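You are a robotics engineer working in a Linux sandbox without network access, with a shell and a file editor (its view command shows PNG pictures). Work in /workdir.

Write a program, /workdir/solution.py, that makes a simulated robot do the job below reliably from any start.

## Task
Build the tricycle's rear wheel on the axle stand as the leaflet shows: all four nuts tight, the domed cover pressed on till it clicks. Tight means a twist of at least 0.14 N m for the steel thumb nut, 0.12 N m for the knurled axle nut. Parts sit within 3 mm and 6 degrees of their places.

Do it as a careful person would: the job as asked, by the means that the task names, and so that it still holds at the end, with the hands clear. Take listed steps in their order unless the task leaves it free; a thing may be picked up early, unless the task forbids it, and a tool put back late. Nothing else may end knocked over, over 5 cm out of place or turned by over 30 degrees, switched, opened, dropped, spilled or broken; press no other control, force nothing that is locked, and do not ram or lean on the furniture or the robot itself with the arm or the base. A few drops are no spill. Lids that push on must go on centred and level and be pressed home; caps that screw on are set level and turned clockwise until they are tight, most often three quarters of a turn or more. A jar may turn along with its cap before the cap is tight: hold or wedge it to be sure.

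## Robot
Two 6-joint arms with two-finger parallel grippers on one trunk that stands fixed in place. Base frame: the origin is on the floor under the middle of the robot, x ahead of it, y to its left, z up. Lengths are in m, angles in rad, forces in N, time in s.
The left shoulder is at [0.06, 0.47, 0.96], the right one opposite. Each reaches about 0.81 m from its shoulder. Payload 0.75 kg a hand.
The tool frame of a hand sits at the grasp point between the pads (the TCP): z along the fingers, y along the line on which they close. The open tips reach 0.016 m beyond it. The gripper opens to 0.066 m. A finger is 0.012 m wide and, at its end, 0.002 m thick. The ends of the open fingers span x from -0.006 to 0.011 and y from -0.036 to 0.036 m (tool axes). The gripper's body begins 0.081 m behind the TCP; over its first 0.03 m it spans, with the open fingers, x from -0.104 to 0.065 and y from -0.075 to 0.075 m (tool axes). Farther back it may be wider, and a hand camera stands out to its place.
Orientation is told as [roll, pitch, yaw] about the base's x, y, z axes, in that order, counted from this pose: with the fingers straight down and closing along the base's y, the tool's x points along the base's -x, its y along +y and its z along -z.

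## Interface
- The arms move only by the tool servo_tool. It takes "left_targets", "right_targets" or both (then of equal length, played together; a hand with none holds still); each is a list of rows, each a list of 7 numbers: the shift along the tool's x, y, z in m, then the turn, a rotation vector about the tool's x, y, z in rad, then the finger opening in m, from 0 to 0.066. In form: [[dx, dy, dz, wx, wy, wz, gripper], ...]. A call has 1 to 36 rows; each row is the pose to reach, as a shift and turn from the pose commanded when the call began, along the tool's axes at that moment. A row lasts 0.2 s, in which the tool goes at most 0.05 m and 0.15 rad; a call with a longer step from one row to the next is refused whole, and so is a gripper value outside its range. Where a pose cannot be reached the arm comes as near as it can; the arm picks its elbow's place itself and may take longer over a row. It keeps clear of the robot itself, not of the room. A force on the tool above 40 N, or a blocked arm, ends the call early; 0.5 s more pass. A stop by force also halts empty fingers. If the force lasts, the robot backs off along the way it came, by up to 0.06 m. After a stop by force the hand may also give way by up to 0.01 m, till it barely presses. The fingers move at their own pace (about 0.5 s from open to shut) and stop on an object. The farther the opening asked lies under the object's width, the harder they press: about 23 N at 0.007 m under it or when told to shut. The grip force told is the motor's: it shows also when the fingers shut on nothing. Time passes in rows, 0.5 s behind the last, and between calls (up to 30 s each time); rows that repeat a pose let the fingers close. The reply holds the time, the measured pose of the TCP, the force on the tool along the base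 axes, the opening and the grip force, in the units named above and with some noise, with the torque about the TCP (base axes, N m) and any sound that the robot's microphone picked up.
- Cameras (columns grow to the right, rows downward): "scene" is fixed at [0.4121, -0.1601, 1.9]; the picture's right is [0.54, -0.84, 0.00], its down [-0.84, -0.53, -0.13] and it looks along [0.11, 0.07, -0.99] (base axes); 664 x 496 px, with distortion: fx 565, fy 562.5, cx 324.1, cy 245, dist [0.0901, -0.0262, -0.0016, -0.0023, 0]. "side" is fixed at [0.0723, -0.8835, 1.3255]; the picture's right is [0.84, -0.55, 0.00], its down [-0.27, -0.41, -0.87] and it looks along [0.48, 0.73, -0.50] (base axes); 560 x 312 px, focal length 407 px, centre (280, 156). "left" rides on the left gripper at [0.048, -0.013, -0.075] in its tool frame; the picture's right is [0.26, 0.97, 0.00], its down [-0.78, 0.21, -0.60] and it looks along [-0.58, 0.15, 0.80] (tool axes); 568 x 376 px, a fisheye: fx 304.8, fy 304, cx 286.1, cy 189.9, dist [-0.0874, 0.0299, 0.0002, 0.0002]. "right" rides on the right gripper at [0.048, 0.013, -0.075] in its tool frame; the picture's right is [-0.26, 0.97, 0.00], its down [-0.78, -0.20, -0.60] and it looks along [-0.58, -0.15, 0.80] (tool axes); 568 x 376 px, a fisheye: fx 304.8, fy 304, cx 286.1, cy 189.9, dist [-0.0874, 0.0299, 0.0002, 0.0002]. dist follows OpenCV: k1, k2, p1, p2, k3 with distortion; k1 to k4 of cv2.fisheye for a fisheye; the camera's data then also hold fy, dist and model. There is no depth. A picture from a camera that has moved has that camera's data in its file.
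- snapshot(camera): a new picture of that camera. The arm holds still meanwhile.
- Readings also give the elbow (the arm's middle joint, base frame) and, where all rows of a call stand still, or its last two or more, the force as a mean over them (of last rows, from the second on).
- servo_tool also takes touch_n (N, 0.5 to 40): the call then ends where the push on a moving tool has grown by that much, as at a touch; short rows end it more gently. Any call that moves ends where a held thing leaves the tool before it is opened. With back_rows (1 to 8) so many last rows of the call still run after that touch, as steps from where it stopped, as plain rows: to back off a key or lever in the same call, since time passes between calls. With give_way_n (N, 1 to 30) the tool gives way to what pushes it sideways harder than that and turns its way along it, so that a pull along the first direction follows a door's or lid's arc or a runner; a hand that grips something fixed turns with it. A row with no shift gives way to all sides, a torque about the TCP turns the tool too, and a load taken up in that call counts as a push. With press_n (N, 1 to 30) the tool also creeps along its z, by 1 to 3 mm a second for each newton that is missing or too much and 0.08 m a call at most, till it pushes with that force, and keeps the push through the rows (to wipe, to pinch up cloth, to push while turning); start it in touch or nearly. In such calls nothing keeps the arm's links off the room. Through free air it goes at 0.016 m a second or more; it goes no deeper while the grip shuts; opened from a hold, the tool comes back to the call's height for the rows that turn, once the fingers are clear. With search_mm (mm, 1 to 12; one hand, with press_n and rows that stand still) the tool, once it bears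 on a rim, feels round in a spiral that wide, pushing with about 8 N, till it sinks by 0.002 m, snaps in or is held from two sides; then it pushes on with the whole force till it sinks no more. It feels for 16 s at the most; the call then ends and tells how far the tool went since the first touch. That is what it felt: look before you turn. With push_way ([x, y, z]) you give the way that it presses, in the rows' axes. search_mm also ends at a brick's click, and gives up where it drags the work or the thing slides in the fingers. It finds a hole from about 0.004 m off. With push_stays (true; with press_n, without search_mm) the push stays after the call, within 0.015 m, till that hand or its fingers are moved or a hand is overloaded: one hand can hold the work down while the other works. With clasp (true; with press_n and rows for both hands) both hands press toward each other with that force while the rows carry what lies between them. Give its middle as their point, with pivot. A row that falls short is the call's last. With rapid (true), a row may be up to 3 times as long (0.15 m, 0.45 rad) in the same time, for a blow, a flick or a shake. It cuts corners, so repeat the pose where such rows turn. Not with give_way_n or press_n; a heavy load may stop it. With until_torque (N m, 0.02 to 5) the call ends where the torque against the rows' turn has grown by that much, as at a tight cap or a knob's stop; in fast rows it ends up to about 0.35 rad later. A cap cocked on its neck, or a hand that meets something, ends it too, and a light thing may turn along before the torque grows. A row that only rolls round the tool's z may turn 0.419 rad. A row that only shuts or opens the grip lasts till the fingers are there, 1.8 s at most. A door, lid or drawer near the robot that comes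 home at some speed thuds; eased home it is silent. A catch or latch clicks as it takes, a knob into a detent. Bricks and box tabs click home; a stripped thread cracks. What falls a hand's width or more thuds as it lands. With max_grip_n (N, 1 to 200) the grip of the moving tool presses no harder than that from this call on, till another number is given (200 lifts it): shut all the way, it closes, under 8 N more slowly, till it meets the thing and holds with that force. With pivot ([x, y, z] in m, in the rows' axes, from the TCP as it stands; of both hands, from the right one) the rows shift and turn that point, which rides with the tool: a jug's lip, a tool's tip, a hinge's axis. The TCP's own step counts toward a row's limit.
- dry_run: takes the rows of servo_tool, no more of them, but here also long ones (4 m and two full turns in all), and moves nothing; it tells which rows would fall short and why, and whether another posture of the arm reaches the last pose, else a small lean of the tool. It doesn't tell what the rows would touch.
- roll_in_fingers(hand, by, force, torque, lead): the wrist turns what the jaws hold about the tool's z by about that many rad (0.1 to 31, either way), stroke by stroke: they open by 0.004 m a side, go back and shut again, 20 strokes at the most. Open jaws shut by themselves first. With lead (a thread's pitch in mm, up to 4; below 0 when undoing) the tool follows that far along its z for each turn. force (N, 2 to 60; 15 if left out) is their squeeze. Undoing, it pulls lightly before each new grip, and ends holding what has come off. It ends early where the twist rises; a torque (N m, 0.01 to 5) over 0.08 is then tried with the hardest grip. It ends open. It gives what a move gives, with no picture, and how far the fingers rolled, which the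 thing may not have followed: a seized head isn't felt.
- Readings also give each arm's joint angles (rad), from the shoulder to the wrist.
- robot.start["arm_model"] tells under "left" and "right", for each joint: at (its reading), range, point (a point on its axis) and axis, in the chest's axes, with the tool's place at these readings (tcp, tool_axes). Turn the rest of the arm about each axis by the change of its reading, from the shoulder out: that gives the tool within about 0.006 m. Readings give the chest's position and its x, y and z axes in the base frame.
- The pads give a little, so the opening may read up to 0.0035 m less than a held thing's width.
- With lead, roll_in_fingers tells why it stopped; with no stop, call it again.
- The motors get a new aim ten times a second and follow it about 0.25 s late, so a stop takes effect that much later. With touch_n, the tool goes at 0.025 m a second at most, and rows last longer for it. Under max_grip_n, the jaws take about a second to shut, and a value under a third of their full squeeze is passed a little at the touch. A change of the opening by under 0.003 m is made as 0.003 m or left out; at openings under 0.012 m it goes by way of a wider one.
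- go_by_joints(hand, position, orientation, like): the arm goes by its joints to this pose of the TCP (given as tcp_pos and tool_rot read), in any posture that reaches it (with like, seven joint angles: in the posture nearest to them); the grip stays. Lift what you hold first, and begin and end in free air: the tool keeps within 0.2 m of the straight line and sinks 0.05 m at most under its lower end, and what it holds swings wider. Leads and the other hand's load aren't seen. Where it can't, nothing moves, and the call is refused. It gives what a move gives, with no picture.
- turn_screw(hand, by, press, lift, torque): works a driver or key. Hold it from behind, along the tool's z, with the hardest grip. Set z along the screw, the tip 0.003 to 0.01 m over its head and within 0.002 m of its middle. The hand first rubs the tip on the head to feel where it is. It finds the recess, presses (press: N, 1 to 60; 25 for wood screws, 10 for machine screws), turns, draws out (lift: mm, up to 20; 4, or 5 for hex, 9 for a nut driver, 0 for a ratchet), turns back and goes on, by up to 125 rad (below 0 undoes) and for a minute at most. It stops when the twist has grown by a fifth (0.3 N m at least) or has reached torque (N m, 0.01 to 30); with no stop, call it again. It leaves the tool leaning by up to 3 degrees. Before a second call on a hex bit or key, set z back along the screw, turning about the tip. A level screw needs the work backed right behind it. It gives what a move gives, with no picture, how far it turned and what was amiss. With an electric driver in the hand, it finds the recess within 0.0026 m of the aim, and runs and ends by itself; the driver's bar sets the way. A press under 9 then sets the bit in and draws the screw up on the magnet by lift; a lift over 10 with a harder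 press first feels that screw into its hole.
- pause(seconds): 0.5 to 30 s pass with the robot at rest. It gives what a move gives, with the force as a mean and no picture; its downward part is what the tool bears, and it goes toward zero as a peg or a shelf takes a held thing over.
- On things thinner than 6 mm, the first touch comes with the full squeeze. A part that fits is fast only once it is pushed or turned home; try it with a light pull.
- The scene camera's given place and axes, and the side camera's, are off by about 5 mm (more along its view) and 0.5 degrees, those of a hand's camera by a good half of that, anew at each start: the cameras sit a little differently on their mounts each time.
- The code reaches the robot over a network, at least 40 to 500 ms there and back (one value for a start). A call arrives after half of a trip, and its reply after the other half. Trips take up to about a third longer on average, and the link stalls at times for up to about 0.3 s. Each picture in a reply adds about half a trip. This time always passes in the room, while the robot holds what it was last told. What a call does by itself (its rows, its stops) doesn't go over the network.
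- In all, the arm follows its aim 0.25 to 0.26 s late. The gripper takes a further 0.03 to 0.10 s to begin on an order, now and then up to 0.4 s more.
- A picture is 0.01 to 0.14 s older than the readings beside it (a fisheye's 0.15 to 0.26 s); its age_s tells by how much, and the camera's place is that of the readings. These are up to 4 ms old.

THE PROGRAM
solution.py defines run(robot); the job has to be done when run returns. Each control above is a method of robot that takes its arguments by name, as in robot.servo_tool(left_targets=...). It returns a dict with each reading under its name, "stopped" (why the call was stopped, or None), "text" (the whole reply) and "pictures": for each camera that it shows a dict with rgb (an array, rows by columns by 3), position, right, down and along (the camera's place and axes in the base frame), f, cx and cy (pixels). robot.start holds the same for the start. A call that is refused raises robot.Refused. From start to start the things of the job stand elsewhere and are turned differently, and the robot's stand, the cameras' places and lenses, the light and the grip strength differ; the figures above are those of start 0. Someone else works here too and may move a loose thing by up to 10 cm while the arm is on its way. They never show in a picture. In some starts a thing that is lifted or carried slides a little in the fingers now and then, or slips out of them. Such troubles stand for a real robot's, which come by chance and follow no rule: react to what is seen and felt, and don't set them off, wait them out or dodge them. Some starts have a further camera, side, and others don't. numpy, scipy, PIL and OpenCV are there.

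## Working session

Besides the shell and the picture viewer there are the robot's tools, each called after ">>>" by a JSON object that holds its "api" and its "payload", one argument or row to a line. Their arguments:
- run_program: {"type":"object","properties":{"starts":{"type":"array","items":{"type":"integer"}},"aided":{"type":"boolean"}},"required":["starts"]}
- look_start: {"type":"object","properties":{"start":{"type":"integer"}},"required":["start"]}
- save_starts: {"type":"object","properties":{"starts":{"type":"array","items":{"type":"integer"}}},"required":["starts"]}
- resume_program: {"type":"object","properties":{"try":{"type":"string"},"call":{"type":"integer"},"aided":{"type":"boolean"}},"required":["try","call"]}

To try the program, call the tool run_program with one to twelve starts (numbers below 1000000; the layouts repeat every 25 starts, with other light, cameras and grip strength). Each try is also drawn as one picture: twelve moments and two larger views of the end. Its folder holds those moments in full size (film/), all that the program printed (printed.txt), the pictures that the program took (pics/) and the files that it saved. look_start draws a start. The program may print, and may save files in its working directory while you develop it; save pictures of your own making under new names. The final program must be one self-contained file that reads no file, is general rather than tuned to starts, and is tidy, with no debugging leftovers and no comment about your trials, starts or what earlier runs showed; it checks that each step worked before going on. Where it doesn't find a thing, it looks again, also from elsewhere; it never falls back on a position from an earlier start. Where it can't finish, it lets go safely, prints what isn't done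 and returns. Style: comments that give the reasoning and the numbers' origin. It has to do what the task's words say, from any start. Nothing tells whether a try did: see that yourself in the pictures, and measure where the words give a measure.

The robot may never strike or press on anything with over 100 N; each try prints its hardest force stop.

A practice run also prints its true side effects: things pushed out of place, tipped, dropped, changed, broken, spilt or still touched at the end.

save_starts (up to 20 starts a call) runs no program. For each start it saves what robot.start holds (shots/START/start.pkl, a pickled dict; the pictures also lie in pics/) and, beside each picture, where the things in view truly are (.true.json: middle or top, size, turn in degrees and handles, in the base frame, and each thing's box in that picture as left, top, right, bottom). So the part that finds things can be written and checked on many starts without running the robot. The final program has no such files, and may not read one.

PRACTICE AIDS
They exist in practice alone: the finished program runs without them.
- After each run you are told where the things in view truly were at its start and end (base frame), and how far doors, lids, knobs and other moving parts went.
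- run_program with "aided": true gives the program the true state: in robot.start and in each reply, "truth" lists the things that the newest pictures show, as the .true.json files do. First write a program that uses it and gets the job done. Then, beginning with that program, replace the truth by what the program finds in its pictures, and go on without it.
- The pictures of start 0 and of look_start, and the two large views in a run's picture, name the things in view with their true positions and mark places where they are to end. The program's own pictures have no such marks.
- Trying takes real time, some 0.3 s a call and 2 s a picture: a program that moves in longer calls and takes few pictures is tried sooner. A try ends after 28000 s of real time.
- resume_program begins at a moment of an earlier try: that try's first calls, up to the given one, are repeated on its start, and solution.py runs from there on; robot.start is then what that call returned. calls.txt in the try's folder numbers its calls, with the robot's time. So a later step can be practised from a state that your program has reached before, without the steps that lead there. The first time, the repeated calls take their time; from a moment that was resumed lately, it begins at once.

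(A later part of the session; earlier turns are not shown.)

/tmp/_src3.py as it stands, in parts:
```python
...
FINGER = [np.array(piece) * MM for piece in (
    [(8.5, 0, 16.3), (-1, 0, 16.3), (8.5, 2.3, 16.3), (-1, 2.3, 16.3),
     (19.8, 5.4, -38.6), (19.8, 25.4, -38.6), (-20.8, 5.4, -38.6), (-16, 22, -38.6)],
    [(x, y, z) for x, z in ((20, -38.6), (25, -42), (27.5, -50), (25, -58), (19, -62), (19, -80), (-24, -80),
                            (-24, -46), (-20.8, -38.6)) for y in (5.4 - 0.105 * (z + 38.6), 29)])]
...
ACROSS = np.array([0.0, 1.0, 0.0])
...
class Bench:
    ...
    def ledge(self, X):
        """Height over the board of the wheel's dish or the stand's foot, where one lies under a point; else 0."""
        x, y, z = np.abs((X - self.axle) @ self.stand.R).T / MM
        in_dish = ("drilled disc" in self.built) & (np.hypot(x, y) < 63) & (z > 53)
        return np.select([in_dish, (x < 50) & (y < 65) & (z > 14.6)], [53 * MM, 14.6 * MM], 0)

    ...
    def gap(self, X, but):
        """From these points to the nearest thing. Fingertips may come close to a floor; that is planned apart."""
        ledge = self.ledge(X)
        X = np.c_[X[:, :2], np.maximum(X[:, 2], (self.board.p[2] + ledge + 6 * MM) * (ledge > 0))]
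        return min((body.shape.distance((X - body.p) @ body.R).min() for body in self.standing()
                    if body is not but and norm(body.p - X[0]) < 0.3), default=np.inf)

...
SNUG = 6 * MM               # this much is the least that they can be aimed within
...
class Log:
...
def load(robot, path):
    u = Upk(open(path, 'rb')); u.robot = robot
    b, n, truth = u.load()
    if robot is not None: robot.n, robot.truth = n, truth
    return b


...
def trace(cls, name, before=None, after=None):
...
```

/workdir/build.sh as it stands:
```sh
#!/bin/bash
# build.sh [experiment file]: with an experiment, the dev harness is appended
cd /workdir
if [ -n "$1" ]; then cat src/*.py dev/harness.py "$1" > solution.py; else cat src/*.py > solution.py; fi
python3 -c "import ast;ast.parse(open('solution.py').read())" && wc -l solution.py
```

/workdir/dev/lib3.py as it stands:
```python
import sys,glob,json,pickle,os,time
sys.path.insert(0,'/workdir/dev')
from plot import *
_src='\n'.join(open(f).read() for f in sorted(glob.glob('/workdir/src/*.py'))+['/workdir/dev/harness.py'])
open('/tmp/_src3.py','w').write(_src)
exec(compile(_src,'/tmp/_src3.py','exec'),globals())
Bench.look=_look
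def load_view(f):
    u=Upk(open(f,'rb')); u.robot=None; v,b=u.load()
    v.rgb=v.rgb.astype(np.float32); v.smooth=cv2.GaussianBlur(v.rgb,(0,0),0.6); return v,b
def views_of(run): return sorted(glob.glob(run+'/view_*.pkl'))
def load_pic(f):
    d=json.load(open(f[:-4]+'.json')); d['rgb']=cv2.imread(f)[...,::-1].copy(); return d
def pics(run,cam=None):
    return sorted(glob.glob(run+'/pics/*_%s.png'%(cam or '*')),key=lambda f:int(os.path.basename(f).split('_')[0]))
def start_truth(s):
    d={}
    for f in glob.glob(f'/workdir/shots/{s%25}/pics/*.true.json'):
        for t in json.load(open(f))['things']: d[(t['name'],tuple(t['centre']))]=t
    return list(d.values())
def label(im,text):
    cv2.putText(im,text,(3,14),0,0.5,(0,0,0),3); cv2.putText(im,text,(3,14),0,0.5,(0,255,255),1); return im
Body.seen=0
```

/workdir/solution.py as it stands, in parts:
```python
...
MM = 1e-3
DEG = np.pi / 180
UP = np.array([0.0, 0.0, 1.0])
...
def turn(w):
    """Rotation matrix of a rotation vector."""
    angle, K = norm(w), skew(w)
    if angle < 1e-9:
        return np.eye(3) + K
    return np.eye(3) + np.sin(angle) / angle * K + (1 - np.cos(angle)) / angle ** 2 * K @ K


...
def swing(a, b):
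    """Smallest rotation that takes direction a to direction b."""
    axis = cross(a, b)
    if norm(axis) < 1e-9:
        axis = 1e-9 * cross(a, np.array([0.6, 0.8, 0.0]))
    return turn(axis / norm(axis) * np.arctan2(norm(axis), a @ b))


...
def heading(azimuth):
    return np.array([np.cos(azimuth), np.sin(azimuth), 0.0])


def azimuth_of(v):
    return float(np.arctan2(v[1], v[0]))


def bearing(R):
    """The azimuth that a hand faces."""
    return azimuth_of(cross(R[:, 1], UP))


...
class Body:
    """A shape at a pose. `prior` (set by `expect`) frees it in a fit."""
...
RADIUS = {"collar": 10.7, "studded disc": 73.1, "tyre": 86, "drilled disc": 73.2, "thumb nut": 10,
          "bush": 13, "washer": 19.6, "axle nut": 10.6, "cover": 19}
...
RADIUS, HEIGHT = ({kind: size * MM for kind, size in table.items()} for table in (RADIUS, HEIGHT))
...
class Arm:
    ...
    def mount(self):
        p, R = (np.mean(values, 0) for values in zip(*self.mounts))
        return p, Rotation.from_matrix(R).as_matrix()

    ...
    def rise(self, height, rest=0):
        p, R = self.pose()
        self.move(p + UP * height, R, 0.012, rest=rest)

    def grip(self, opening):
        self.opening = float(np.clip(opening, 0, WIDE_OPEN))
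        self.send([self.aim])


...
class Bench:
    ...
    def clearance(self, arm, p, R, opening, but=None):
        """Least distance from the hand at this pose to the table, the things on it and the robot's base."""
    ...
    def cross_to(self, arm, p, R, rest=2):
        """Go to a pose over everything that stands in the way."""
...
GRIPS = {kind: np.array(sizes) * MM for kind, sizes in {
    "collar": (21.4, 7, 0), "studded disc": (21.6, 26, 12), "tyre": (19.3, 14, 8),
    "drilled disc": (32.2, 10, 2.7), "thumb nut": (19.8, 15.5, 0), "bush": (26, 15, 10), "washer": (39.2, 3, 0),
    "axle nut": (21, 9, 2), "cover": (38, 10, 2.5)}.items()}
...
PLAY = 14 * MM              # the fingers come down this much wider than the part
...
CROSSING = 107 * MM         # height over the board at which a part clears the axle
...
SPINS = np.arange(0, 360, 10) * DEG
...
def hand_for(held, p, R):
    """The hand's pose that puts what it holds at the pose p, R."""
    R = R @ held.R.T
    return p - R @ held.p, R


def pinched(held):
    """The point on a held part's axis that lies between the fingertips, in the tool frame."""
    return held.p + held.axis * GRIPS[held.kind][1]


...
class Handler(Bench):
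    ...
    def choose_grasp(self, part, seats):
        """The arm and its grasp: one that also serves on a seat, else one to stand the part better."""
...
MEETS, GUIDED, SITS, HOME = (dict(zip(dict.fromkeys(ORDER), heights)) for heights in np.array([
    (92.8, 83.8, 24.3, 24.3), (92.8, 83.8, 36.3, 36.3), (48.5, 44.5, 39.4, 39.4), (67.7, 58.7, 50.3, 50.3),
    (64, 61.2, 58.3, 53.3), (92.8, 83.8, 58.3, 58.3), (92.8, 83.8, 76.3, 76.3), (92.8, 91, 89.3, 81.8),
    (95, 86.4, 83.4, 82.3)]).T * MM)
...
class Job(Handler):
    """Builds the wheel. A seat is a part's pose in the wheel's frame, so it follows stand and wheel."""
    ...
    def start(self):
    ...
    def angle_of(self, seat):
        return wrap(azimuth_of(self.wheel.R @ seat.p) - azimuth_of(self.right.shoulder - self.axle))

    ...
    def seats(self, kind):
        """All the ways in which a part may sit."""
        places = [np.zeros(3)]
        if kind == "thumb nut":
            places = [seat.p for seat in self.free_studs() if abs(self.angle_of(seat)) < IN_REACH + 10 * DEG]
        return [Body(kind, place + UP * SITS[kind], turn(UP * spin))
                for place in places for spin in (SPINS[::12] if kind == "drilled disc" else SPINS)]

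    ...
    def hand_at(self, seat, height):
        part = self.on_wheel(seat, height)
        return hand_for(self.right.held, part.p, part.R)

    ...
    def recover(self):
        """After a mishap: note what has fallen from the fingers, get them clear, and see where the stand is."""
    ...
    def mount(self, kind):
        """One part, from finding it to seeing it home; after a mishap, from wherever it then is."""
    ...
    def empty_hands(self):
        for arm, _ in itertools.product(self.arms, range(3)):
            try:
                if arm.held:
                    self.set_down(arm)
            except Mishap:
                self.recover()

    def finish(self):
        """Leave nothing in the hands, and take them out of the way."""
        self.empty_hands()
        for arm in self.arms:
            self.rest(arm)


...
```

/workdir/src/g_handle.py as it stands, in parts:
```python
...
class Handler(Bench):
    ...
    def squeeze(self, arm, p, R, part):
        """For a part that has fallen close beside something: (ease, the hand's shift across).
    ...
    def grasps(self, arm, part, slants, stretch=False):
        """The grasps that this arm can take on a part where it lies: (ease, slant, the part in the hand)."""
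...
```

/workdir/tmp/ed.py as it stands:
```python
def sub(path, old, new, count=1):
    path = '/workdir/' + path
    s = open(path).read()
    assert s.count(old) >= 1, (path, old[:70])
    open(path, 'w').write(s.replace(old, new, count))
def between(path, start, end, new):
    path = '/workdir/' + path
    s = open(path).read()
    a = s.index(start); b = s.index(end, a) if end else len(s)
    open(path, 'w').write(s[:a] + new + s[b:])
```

```bash
cd /workdir; cat > exp/test5.py <<'EOF'

class Enough(Exception): pass
T0 = time.time()
S_NO = int(os.getcwd().split('start')[-1])
_take = Log.take
def take(s, rep):
    _take(s, rep)
    if time.time() - T0 > 46 * 60: raise Enough('real time is up')
Log.take = take

def t_pick2(b, arm, part, held, giver=None):
    if b.ledge(part.middle) > 0:
        p, R = hand_for(held, part.p, part.R); w = GRIPS[part.kind][0]
        print('! dish pick', b.robot.n, part.kind, arm.side, 'tilt %.0f' % (part.tilt / DEG), (part.middle - b.axle) / MM, 'clear', np.array([b.clearance(arm, p + UP * u * MM, R, w + o, part) for o, u in ((PLAY, 0), (SNUG, 0), (SNUG, 3), (SNUG, 6), (SNUG, 9))]) / MM, 'aside %.0f' % (pinched(held)[1] / MM))
trace(Handler, 'pick', t_pick2)

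def get(b, kind):
    for _ in range(5):
        try: return b.take(kind, b.seats(kind) or [Body(kind, UP * SITS[kind], turn(UP * s)) for s in SPINS])
        except Mishap as m:
            print('Trying again:', m); b.recover()

def go(robot):
    rng = np.random.default_rng(S_NO)
    b = Job(robot); b.start()
    for kind in ('collar', 'studded disc', 'drilled disc'): b.mount(kind)
    HOME['thumb nut'] = SITS['thumb nut'] - 0.5 * MM
    b.screw = lambda seat, height: None
    b.mount('thumb nut'); del b.screw
    nut = b.thumb_nuts[0]
    other = {208: 'washer', 214: 'axle nut', 201: 'bush', 222: 'washer', 217: 'axle nut', 215: 'cover'}[S_NO]
    for kind in ('thumb nut', other):
        seat = get(b, kind)
        for i in range(3 if kind == 'thumb nut' else 2):
            if seat is None: break
            by = -np.sign(b.angle_of(nut)) * (22 + 1e3 * RADIUS[kind] + rng.uniform(-4, 4)) * DEG
            s = Body(kind, turn(UP * by) @ nut.p * rng.uniform(0.8, 1.0), seat.R)
            print('! dropping the', kind, robot.n, 'real %.0f min' % ((time.time() - T0) / 60))
            try:
                b.cross_to(b.right, *b.hand_at(s, CROSSING - 5 * MM))
                b.right.grip(0.05); b.right.rise(0.03); b.right.grip(0)
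            except Mishap as m: print('Trying again:', m)
            b.setbacks, b.failed = 0, []
            b.recover()
            seat = get(b, kind)
            print('! got it' if seat else '! FAILED', robot.n)
        b.empty_hands()
    b.finish()
EOF
sed -i 's/    b.screw = lambda seat, height: None/    Job.screw = lambda b, seat, height: None/; s/; del b.screw//' exp/test5.py
cat > tmp/d208.py <<'EOF'
import sys; sys.path.insert(0,'/workdir/tmp')
from dish import *
b=load(None,'/workdir/runs/042_start133/state_06.pkl'); b.failed=[]
n=b.thumb_nuts[0]; b.wheel.R=turn(UP*(azimuth_of(np.array([-38,22]))-azimuth_of(n.p)))
for y in (3,1,-1):
    axis=heading(np.pi); body=Body('thumb nut',b.axle+np.array([-33,y,63])*MM-axis*0.01,swing(UP,axis)); b.loose=[x for x in b.loose if x.kind!='thumb nut']+[body]
    try:
        arm,held=b.choose_grasp(body,b.seats('thumb nut')); p,R=hand_for(held,body.p,body.R)
        print(y,arm.side,bearing(R)/DEG,np.arccos(-R[2,2])/DEG,pinched(held)/MM,np.array([b.clearance(arm,p+UP*u*MM,R,0.0198+SNUG,body) for u in (0,3,6,9,12)])/MM)
    except Mishap as m: print(y,m)
EOF
python3 tmp/d208.py; ./build.sh exp/test5.py; python3 tmp/names.py solution.py | head -3;  python3 tmp/fake.py 2>&1 | tail -1
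```

```text
3 neither hand can get at the thumb nut
1 neither hand can get at the thumb nut
-1 right 180.0 48.29262351278428 [ 3.3 -3.  11.2] [0. 0. 0. 1. 1.]
2446 solution.py
unknown set()
attrs {'__dict__'}
unused {None, '_', 'show', 'persistent_id', 'resume', 'pic', 'persistent_load', 'l', 'surveyed', '__getattr__', 'num', '_run', 'screwing'}
T the bush is nowhere to be seen
```

```bash
cd /workdir/tmp; cat > e74.py <<'EOF'
from ed import *
between('src/g_handle.py','    def squeeze(self, arm, p, R, part):','    def grasps(self, arm, part','''    def squeeze(self, arm, p, R, part):
        """For a part that has fallen close beside something: (ease, the hand's shift across).

        The fingers open less and may come down off centre. Only their thin tips have to fit in: the
        wedge behind those pushes the part aside. A pinch up to 3 mm too high still holds.
        """
        opening = GRIPS[part.kind][0] + SNUG
        tips = np.vstack([(FINGER[0][:4] + ACROSS * opening / 2) * (1, side, 1) for side in (1, -1)]) @ R.T
        # A part on its side rolls away from a fingertip that comes down 3 mm inside its flank.
        asides = np.array([0, 0.5, -0.5] + [1, -1] * int(abs(part.axis[2]) < 0.5)) * SNUG
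        for wedged, aside in itertools.product(np.arange(0, 17, 4) * MM, asides):
            place = p + R[:, 1] * aside
            if self.gap(place + tips + UP * min(wedged, 3 * MM), part) > 0.5 * MM:
                ease = self.ease(arm, place + UP * wedged, R, opening, part, stretch=True)
                if ease > 0:
                    return (0.5 + 0.2 * ease) * (1 - (wedged + abs(aside)) / (24 * MM)), aside
        return 0, 0

''')
EOF
python3 e74.py; cd ..; sed -i 's/for y in (3,1,-1)/for y in (2.2,1,-1)/' tmp/d208.py; time python3 tmp/d208.py; ./build.sh exp/test5.py
```

```text
2.2 right -7.016709298534874e-15 57.499999999999986 [ 3.5  6.  11. ] [0. 0. 0. 0. 0.]
1 right 180.0 50.0 [ 3.5 -6.  11. ] [0.  0.1 1.1 1.1 1.1]
-1 right -7.016709298534874e-15 52.49999999999999 [ 3.5  6.  11. ] [1.2 1.9 2.4 2.4 2.4]
2448 solution.py
real	0m45.836s
user	0m45.983s
sys	0m0.048s
```

>>> {"api": "run_program", "payload": {
  "starts": [208,214,201,222,217,215],
  "aided": true
}}

```text
start 208: the program ran to its end; ended at 1277 s after 629 calls; force stops 0; side effects: none; picture: runs/044_start208/film.png
truly, at the start (base frame, m): black axle collar middle [0.564, 0.323, 0.755], turned -61.0 degrees; studded wheel disc middle [0.626, -0.245, 0.765], turned -90.0 degrees; solid tyre middle [0.627, 0.176, 0.76], turned 3.0 degrees; drilled wheel disc middle [0.481, -0.423, 0.757], turned -88.0 degrees; nylon wheel bush middle [0.488, 0.196, 0.758], turned 170.0 degrees; thick axle washer middle [0.44, 0.18, 0.759], turned -90.0 degrees; steel thumb nut middle [0.502, -0.166, 0.759], turned -157.0 degrees; steel thumb nut middle [0.446, -0.021, 0.759], turned -4.0 degrees; steel thumb nut middle [0.412, -0.268, 0.759], turned -151.0 degrees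; knurled axle nut middle [0.38, 0.058, 0.75], turned 171.0 degrees; domed axle cover middle [0.437, -0.082, 0.759], turned -41.0 degrees; wheel board middle [0.55, -0.05, 0.752], turned -90.0 degrees; axle stand middle [0.59, -0.05, 0.795], turned -90.0 degrees
truly, at the end (base frame, m): black axle collar middle [0.59, -0.05, 0.779], turned -103.0 degrees; studded wheel disc middle [0.59, -0.05, 0.801], turned -44.0 degrees; solid tyre middle [0.627, 0.176, 0.76], turned 3.0 degrees; drilled wheel disc middle [0.591, -0.05, 0.807], turned -164.0 degrees; nylon wheel bush middle [0.488, 0.196, 0.758], turned 170.0 degrees; thick axle washer middle [0.553, -0.069, 0.81], turned -113.0 degrees; steel thumb nut middle [0.551, -0.349, 0.759], turned 104.0 degrees; steel thumb nut middle [0.446, -0.021, 0.759], turned -3.0 degrees; steel thumb nut middle [0.548, -0.039, 0.817], turned 148.0 degrees; knurled axle nut middle [0.38, 0.058, 0.75], turned 171.0 degrees; domed axle cover middle [0.45, -0.16, 0.759], turned -40.0 degrees; wheel board middle [0.55, -0.05, 0.752], turned -90.0 degrees; axle stand middle [0.59, -0.05, 0.795], turned -90.0 degrees; wheel leaflet middle [0.878, 0.022, 0.873], turned -85.0 degrees; teal painting t-shirt middle [0.75, 0.537, 0.769], its own corners (two of the hem, then the upper outer ends) [[0.717, 0.524, 0.746], [0.744, 0.52, 0.741], [0.809, 0.452, 0.741], [0.723, 0.639, 0.741]], the middle of its top edge [0.795, 0.555, 0.742], 22% lying open
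! dropping the thumb nut 183 real 9 min
! dish pick 195 thumb nut right tilt 0 [-39.4 -15.8  63.2] clear [3.6 5.  4.7 4.7 4.7] aside -0
! got it 204
! dropping the thumb nut 204 real 10 min
! dish pick 216 thumb nut right tilt 0 [-38.6 -11.9  63.1] clear [3.5 4.2 3.4 3.4 3.4] aside -0
! got it 223
! dropping the thumb nut 223 real 10 min
! dish pick 235 thumb nut right tilt 0 [-37.3 -16.8  63.1] clear [3.8 5.4 4.8 4.8 4.8] aside 0
! got it 246
! dropping the washer 286 real 13 min
! crashed <run_path>.Trouble: the washer is nowhere to be seen
!end: calls 629 t=1277 cpu=247

start 214: the program ran to its end; ended at 181 s after 113 calls; force stops 8, the hardest at 40 N; side effects: none; picture: runs/044_start214/film.png
truly, at the start (base frame, m): black axle collar middle [0.526, 0.339, 0.746], turned -47.0 degrees; studded wheel disc middle [0.676, -0.295, 0.765], turned -90.0 degrees; solid tyre middle [0.676, 0.162, 0.76], turned -47.0 degrees; drilled wheel disc middle [0.549, -0.476, 0.757], turned 85.0 degrees; nylon wheel bush middle [0.448, 0.244, 0.758], turned -116.0 degrees; thick axle washer middle [0.49, 0.13, 0.759], turned -90.0 degrees; steel thumb nut middle [0.454, -0.219, 0.759], turned 21.0 degrees; steel thumb nut middle [0.541, -0.24, 0.759], turned -82.0 degrees; steel thumb nut middle [0.49, -0.289, 0.759], turned -90.0 degrees; knurled axle nut middle [0.43, -0.026, 0.75], turned -91.0 degrees; domed axle cover middle [0.503, -0.138, 0.759], turned -111.0 degrees; wheel board middle [0.6, -0.1, 0.752], turned -90.0 degrees
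truly, at the end (base frame, m): black axle collar middle [0.482, 0.043, 0.755], turned -121.0 degrees; studded wheel disc middle [0.678, -0.293, 0.765], turned -90.0 degrees; solid tyre middle [0.68, 0.164, 0.76], turned -47.0 degrees; drilled wheel disc middle [0.551, -0.474, 0.757], turned 84.0 degrees; nylon wheel bush middle [0.452, 0.246, 0.758], turned -117.0 degrees; thick axle washer middle [0.493, 0.132, 0.759], turned -90.0 degrees; steel thumb nut middle [0.457, -0.217, 0.759], turned 21.0 degrees; steel thumb nut middle [0.543, -0.238, 0.759], turned -82.0 degrees; steel thumb nut middle [0.492, -0.287, 0.759], turned -90.0 degrees; knurled axle nut middle [0.431, -0.025, 0.75], turned -90.0 degrees; domed axle cover middle [0.575, -0.048, 0.759], turned -113.0 degrees; wheel board middle [0.603, -0.098, 0.752], turned -90.0 degrees; axle stand middle [0.644, -0.098, 0.795], turned -91.0 degrees
are from after th
!  [44] stopped: stopped in row 12 (right hand): the force on the tool passed its limit at 40 N (the readings are from after th
Trying again: stopped in row 12 (right hand): the force on the tool passed its limit at 40 N (the readings are from after the stop); the commanded pose is now the measured one.
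!  [49] stopped: stopped in row 7 (right hand): the force on the tool passed its limit at 40 N (the readings are from after the
Trying again: stopped in row 7 (right hand): the force on the tool passed its limit at 40 N (the readings are from after the stop); the commanded pose is now the measured one.
!  [55] stopped: stopped in row 10 (right hand): the force on the tool passed its limit at 40 N (the readings are from after th
Trying again: stopped in row 10 (right hand): the force on the tool passed its limit at 40 N (the readings are from after the stop); the commanded pose is now the measured one.
Trying again: something is in the right hand's way.
Trying again: something is in the right hand's way.
Trying again: something is in the right hand's way.
Trying again: something is in the right hand's way.
!  [84] stopped: stopped in row 10 (right hand): the force on the tool passed its limit at 40 N (the readings are from after th
Trying again: stopped in row 10 (right hand): the force on the tool passed its limit at 40 N (the readings are from after the stop); the commanded pose is now the measured one.
!  [90] stopped: stopped in row 7 (right hand): the force on the tool passed its limit at 40 N (the readings are from after the
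Trying again: stopped in row 7 (right hand): the force on the tool passed its limit at 40 N (the readings are from after the stop); the commanded pose is now the measured one.
!  [96] stopped: stopped in row 6 (right hand): the force on the tool passed its limit at 40 N (the readings are from after the
Trying again: stopped in row 6 (right hand): the force on the tool passed its limit at 40 N (the readings are from after the stop); the commanded pose is now the measured one.
!  [102] stopped: stopped in row 6 (right hand): the force on the tool passed its limit at 40 N (the readings are from after the
Trying again: stopped in row 6 (right hand): the force on the tool passed its limit at 40 N (the readings are from after the stop); the commanded pose is now the measured one.
Trying again: something is in the right hand's way.
! crashed <run_path>.Trouble: the collar could not be fitted
!end: calls 113 t=181 cpu=12

start 201: the program ran to its end; ended at 719 s after 341 calls; force stops 0; side effects: none; picture: runs/044_start201/film.png
truly, at the start (base frame, m): black axle collar middle [0.449, 0.217, 0.755], turned -109.0 degrees; studded wheel disc middle [0.626, -0.295, 0.765], turned -90.0 degrees; solid tyre middle [0.626, 0.098, 0.76], turned -132.0 degrees; drilled wheel disc middle [0.433, -0.424, 0.757], turned 17.0 degrees; nylon wheel bush middle [0.579, 0.248, 0.758], turned -70.0 degrees; thick axle washer middle [0.44, 0.13, 0.759], turned -90.0 degrees; steel thumb nut middle [0.438, 0.017, 0.759], turned -92.0 degrees; steel thumb nut middle [0.432, -0.042, 0.759], turned -114.0 degrees; steel thumb nut middle [0.394, -0.301, 0.759], turned -151.0 degrees; knurled axle nut middle [0.38, 0.007, 0.751], turned -94.0 degrees; domed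 axle cover middle [0.461, -0.131, 0.759], turned 117.0 degrees
truly, at the end (base frame, m): black axle collar middle [0.59, -0.1, 0.779], turned -103.0 degrees; studded wheel disc middle [0.59, -0.1, 0.801], turned -108.0 degrees; solid tyre middle [0.626, 0.098, 0.76], turned -132.0 degrees; drilled wheel disc middle [0.591, -0.1, 0.807], turned 132.0 degrees; nylon wheel bush middle [0.547, -0.081, 0.811], turned -171.0 degrees; thick axle washer middle [0.44, 0.13, 0.759], turned -90.0 degrees; steel thumb nut middle [0.438, 0.017, 0.759], turned -92.0 degrees; steel thumb nut middle [0.558, -0.129, 0.817], turned -141.0 degrees; steel thumb nut middle [0.532, -0.298, 0.759], turned 55.0 degrees; knurled axle nut middle [0.38, 0.007, 0.751], turned -94.0 degrees; domed axle cover middle [0.461, -0.131, 0.759], turned 118.0 degrees; axle stand middle [0.59, -0.1, 0.795], turned -90.0 degrees; wheel board middle [0.55, -0.1, 0.752], turned -90.0 degrees; wheel leaflet middle [0.902, -0.089, 0.873], turned -95.0 degrees
! dropping the thumb nut 176 real 10 min
! dish pick 188 thumb nut right tilt 0 [-42.3  -4.7  63.2] clear [3.1 3.9 3.3 3.3 3.3] aside 0
! got it 199
! dropping the thumb nut 199 real 11 min
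! dish pick 211 thumb nut right tilt 0 [-38.1  -6.5  63.1] clear [2.8 3.4 5.  5.9 7.1] aside 0
! got it 219
! dropping the thumb nut 219 real 12 min
! dish pick 231 thumb nut right tilt 0 [-37.8  -4.6  63.2] clear [2.6 4.8 6.1 7.5 8.5] aside 0
! got it 238
! dropping the bush 273 real 15 min
! crashed <run_path>.Trouble: the bush is nowhere to be seen
!end: calls 341 t=718 cpu=89

start 222: the program ran to its end; ended at 688 s after 365 calls; force stops 0; side effects: none; picture: runs/044_start222/film.png
truly, at the start (base frame, m): black axle collar middle [0.515, 0.142, 0.755], turned 56.0 degrees; studded wheel disc middle [0.723, -0.332, 0.765], turned -84.0 degrees; solid tyre middle [0.709, 0.201, 0.76], turned 115.0 degrees; drilled wheel disc middle [0.616, -0.539, 0.757], turned 99.0 degrees; nylon wheel bush middle [0.5, 0.298, 0.749], turned 146.0 degrees; thick axle washer middle [0.54, 0.08, 0.759], turned -90.0 degrees; steel thumb nut middle [0.598, -0.308, 0.759], turned 145.0 degrees; steel thumb nut middle [0.563, -0.102, 0.759], turned 52.0 degrees; steel thumb nut middle [0.618, -0.355, 0.759], turned -106.0 degrees; knurled axle nut middle [0.493, -0.063, 0.755], turned 172.0 degrees; domed axle cover middle [0.516, -0.19, 0.759], turned 60.0 degrees
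truly, at the end (base frame, m): black axle collar middle [0.691, -0.15, 0.779], turned -38.0 degrees; studded wheel disc middle [0.69, -0.149, 0.801], turned -73.0 degrees; solid tyre middle [0.709, 0.201, 0.76], turned 115.0 degrees; drilled wheel disc middle [0.691, -0.149, 0.807], turned 166.0 degrees; nylon wheel bush middle [0.5, 0.298, 0.749], turned 146.0 degrees; thick axle washer middle [0.57, -0.43, 0.751], turned -40.0 degrees; steel thumb nut middle [0.572, -0.511, 0.759], turned -175.0 degrees; steel thumb nut middle [0.563, -0.102, 0.759], turned 52.0 degrees; steel thumb nut middle [0.68, -0.192, 0.817], turned -66.0 degrees; knurled axle nut middle [0.493, -0.063, 0.755], turned 172.0 degrees; domed axle cover middle [0.516, -0.19, 0.759], turned 60.0 degrees
! dropping the thumb nut 175 real 8 min
! dish pick 187 thumb nut right tilt 0 [-32.7 -26.8  63.1] clear [1.9 1.7 1.1 1.1 1.3] aside 0
! got it 198
! dropping the thumb nut 198 real 10 min
! dish pick 210 thumb nut right tilt 0 [-36.7 -25.7  63.1] clear [2.2 3.  2.7 2.7 2.8] aside -0
! got it 219
! dropping the thumb nut 219 real 11 min
! dish pick 231 thumb nut right tilt 0 [-29.9 -18.7  63.1] clear [2.6 3.3 3.1 3.1 3.1] aside 0
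! got it 242
! dropping the washer 280 real 14 min
! dish pick 292 washer right tilt 0 [-37.9 -17.8  55.8] clear [0.  1.8 2.2 3.  4.1] aside -0
! got it 317
! dropping the washer 317 real 17 min
! dish pick 329 washer right tilt 0 [-35.1 -18.9  55.8] clear [0.5 1.5 1.5 1.4 1. ] aside 0
! got it 356
!end: calls 365 t=688 cpu=90

start 217: the program ran to its end; ended at 629 s after 353 calls; force stops 0; side effects: none; picture: runs/044_start217/film.png
truly, at the start (base frame, m): black axle collar middle [0.596, 0.295, 0.755], turned 37.0 degrees; studded wheel disc middle [0.67, -0.311, 0.765], turned 77.0 degrees; solid tyre middle [0.663, 0.149, 0.76], turned 1.0 degrees; drilled wheel disc middle [0.478, -0.355, 0.757], turned -90.0 degrees; nylon wheel bush middle [0.519, 0.309, 0.758], turned 68.0 degrees; thick axle washer middle [0.44, 0.18, 0.759], turned -90.0 degrees; steel thumb nut middle [0.45, 0.03, 0.759], turned 147.0 degrees; steel thumb nut middle [0.43, -0.015, 0.759], turned 129.0 degrees; steel thumb nut middle [0.44, -0.239, 0.759], turned -90.0 degrees; knurled axle nut middle [0.431, 0.081, 0.755], turned 101.0 degrees; domed axle cover middle [0.501, -0.223, 0.759], turned 140.0 degrees; wheel board middle [0.55, -0.05, 0.752], turned -90.0 degrees; axle stand middle [0.59, -0.05, 0.795], turned -90.0 degrees
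truly, at the end (base frame, m): black axle collar middle [0.591, -0.05, 0.779], turned -11.0 degrees; studded wheel disc middle [0.591, -0.05, 0.801], turned 132.0 degrees; solid tyre middle [0.663, 0.149, 0.76], turned 1.0 degrees; drilled wheel disc middle [0.59, -0.049, 0.807], turned 12.0 degrees; nylon wheel bush middle [0.519, 0.309, 0.758], turned 68.0 degrees; thick axle washer middle [0.44, 0.18, 0.759], turned -90.0 degrees; steel thumb nut middle [0.429, -0.13, 0.759], turned 97.0 degrees; steel thumb nut middle [0.558, -0.079, 0.817], turned 78.0 degrees; steel thumb nut middle [0.432, -0.03, 0.759], turned -95.0 degrees; knurled axle nut middle [0.55, -0.371, 0.755], turned -158.0 degrees; domed axle cover middle [0.501, -0.223, 0.759], turned 140.0 degrees
! dropping the thumb nut 182 real 9 min
! dish pick 194 thumb nut right tilt 0 [-42.9  -3.   63.1] clear [1.1 2.2 1.8 1.8 1.9] aside 0
! got it 207
! dropping the thumb nut 207 real 10 min
! dish pick 219 thumb nut right tilt 0 [-42.8  -2.1  63.2] clear [1.2 3.1 5.  6.3 8. ] aside 0
! got it 227
! dropping the thumb nut 227 real 11 min
! dish pick 239 thumb nut left tilt 0 [-43.   -6.5  63.1] clear [1.9 2.1 5.  6.9 7.4] aside 0
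! got it 265
! dropping the axle nut 281 real 14 min
! dish pick 293 axle nut right tilt 0 [-43.   -6.8  59. ] clear [0.9 1.4 2.4 0.6 0. ] aside 0
! got it 305
! dropping the axle nut 305 real 16 min
! dish pick 318 axle nut left tilt 0 [-36.1  -0.6  59. ] clear [2.  4.3 4.  3.  2.8] aside 0
! got it 344
!end: calls 353 t=629 cpu=78

start 215: the program ran to its end; ended at 665 s after 360 calls; force stops 0; side effects: none; picture: runs/044_start215/film.png
truly, at the start (base frame, m): black axle collar middle [0.433, 0.119, 0.751], turned -25.0 degrees; studded wheel disc middle [0.708, -0.309, 0.765], turned -89.0 degrees; solid tyre middle [0.637, 0.143, 0.76], turned -89.0 degrees; drilled wheel disc middle [0.579, -0.479, 0.757], turned -99.0 degrees; nylon wheel bush middle [0.633, 0.329, 0.749], turned -108.0 degrees; thick axle washer middle [0.49, 0.13, 0.759], turned -90.0 degrees; steel thumb nut middle [0.561, -0.242, 0.759], turned 145.0 degrees; steel thumb nut middle [0.457, -0.239, 0.759], turned -122.0 degrees; steel thumb nut middle [0.569, -0.351, 0.759], turned -120.0 degrees; knurled axle nut middle [0.507, 0.067, 0.755], turned 125.0 degrees; domed axle cover middle [0.45, -0.113, 0.759], turned 31.0 degrees; wheel board middle [0.6, -0.1, 0.752], turned -90.0 degrees; axle stand middle [0.64, -0.1, 0.795], turned -90.0 degrees
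truly, at the end (base frame, m): black axle collar middle [0.641, -0.099, 0.779], turned 93.0 degrees; studded wheel disc middle [0.64, -0.099, 0.801], turned -67.0 degrees; solid tyre middle [0.637, 0.143, 0.76], turned -89.0 degrees; drilled wheel disc middle [0.641, -0.099, 0.807], turned 53.0 degrees; nylon wheel bush middle [0.633, 0.329, 0.749], turned -108.0 degrees; thick axle washer middle [0.49, 0.13, 0.759], turned -90.0 degrees; steel thumb nut middle [0.521, -0.26, 0.759], turned 155.0 degrees; steel thumb nut middle [0.56, -0.399, 0.759], turned -29.0 degrees; steel thumb nut middle [0.635, -0.143, 0.817], turned -160.0 degrees; knurled axle nut middle [0.507, 0.067, 0.755], turned 125.0 degrees; domed axle cover middle [0.481, -0.182, 0.759], turned 64.0 degrees
Trying again: the collar is not where it was seen.
! dropping the thumb nut 204 real 10 min
! dish pick 216 thumb nut right tilt 0 [-27.6 -21.7  63.1] clear [2.  2.2 1.6 1.6 1.6] aside -0
! got it 223
! dropping the thumb nut 223 real 11 min
! dish pick 235 thumb nut right tilt 0 [-34.4 -26.7  63.1] clear [2.8 4.1 3.7 3.7 3.7] aside -0
! got it 246
! dropping the thumb nut 246 real 13 min
! dish pick 258 thumb nut right tilt 0 [-25.9 -22.9  63.1] clear [2.1 2.8 3.5 3.5 3.7] aside -0
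! got it 292
! dropping the cover 310 real 16 min
! dish pick 322 cover right tilt 0 [-33.4 -20.4  63.7] clear [1.  1.3 2.  0.9 0.9] aside -0
! got it 329
! dropping the cover 329 real 17 min
! dish pick 341 cover right tilt 0 [-34.2 -20.9  63.7] clear [1.6 2.  2.  1.  0.7] aside 0
! got it 351
!end: calls 360 t=664 cpu=57
```

```bash
cd /workdir; ls runs/044_start214; cat runs/044_start214/printed.txt | head -80; sed -n 30,75p runs/044_start214/calls.txt | cut -c1-220
```

```text
calls.txt
film
film.png
log.pkl
out.txt
pics
printed.txt
solution.py
start.pkl
state_00.pkl
state_mishap102.pkl
state_mishap108.pkl
state_mishap16.pkl
state_mishap44.pkl
state_mishap49.pkl
state_mishap55.pkl
state_mishap60.pkl
state_mishap66.pkl
state_mishap72.pkl
state_mishap78.pkl
state_mishap84.pkl
state_mishap90.pkl
state_mishap96.pkl
view_005.pkl
view_007.pkl
view_009.pkl
view_012.pkl
view_014.pkl
view_025.pkl
view_027.pkl
view_035.pkl
view_037.pkl
!  [16] stopped: stopped in row 13 (right hand): the force on the tool passed its limit at 40 N (the readings are from after th
!  [44] stopped: stopped in row 12 (right hand): the force on the tool passed its limit at 40 N (the readings are from after th
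Trying again: stopped in row 12 (right hand): the force on the tool passed its limit at 40 N (the readings are from after the stop); the commanded pose is now the measured one.
!  [49] stopped: stopped in row 7 (right hand): the force on the tool passed its limit at 40 N (the readings are from after the
Trying again: stopped in row 7 (right hand): the force on the tool passed its limit at 40 N (the readings are from after the stop); the commanded pose is now the measured one.
!  [55] stopped: stopped in row 10 (right hand): the force on the tool passed its limit at 40 N (the readings are from after th
Trying again: stopped in row 10 (right hand): the force on the tool passed its limit at 40 N (the readings are from after the stop); the commanded pose is now the measured one.
Trying again: something is in the right hand's way.
Trying again: something is in the right hand's way.
Trying again: something is in the right hand's way.
Trying again: something is in the right hand's way.
!  [84] stopped: stopped in row 10 (right hand): the force on the tool passed its limit at 40 N (the readings are from after th
Trying again: stopped in row 10 (right hand): the force on the tool passed its limit at 40 N (the readings are from after the stop); the commanded pose is now the measured one.
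!  [90] stopped: stopped in row 7 (right hand): the force on the tool passed its limit at 40 N (the readings are from after the
Trying again: stopped in row 7 (right hand): the force on the tool passed its limit at 40 N (the readings are from after the stop); the commanded pose is now the measured one.
!  [96] stopped: stopped in row 6 (right hand): the force on the tool passed its limit at 40 N (the readings are from after the
Trying again: stopped in row 6 (right hand): the force on the tool passed its limit at 40 N (the readings are from after the stop); the commanded pose is now the measured one.
!  [102] stopped: stopped in row 6 (right hand): the force on the tool passed its limit at 40 N (the readings are from after the
Trying again: stopped in row 6 (right hand): the force on the tool passed its limit at 40 N (the readings are from after the stop); the commanded pose is now the measured one.
Trying again: something is in the right hand's way.
! crashed <run_path>.Trouble: the collar could not be fitted
!end: calls 113 t=181 cpu=12
30 60.3 s servo_tool
31 61.5 s servo_tool
32 62.7 s servo_tool
33 63.8 s servo_tool
34 65.8 s servo_tool
35 65.9 s snapshot
36 72.1 s servo_tool
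37 72.2 s snapshot
38 73.8 s servo_tool
39 75.2 s servo_tool
40 76.6 s servo_tool
41 77.7 s servo_tool
42 79.7 s servo_tool
43 83.0 s servo_tool
44 85.9 s servo_tool
45 87.4 s servo_tool
46 88.4 s servo_tool
47 89.8 s servo_tool
48 90.7 s servo_tool
49 92.6 s servo_tool
50 94.0 s servo_tool
51 94.8 s servo_tool
52 96.2 s servo_tool
53 97.0 s servo_tool
54 98.6 s servo_tool
55 101.0 s servo_tool
56 102.6 s servo_tool
57 103.6 s servo_tool
58 105.0 s servo_tool
59 105.8 s servo_tool
60 108.2 s servo_tool
61 109.6 s servo_tool
62 110.9 s servo_tool
63 112.3 s servo_tool
64 113.1 s servo_tool
65 114.7 s servo_tool
66 116.9 s servo_tool
67 118.3 s servo_tool
68 119.2 s servo_tool
69 120.6 s servo_tool
70 121.4 s servo_tool
71 123.0 s servo_tool
72 125.2 s servo_tool
73 126.7 s servo_tool
74 127.5 s servo_tool
75 128.9 s servo_tool
```

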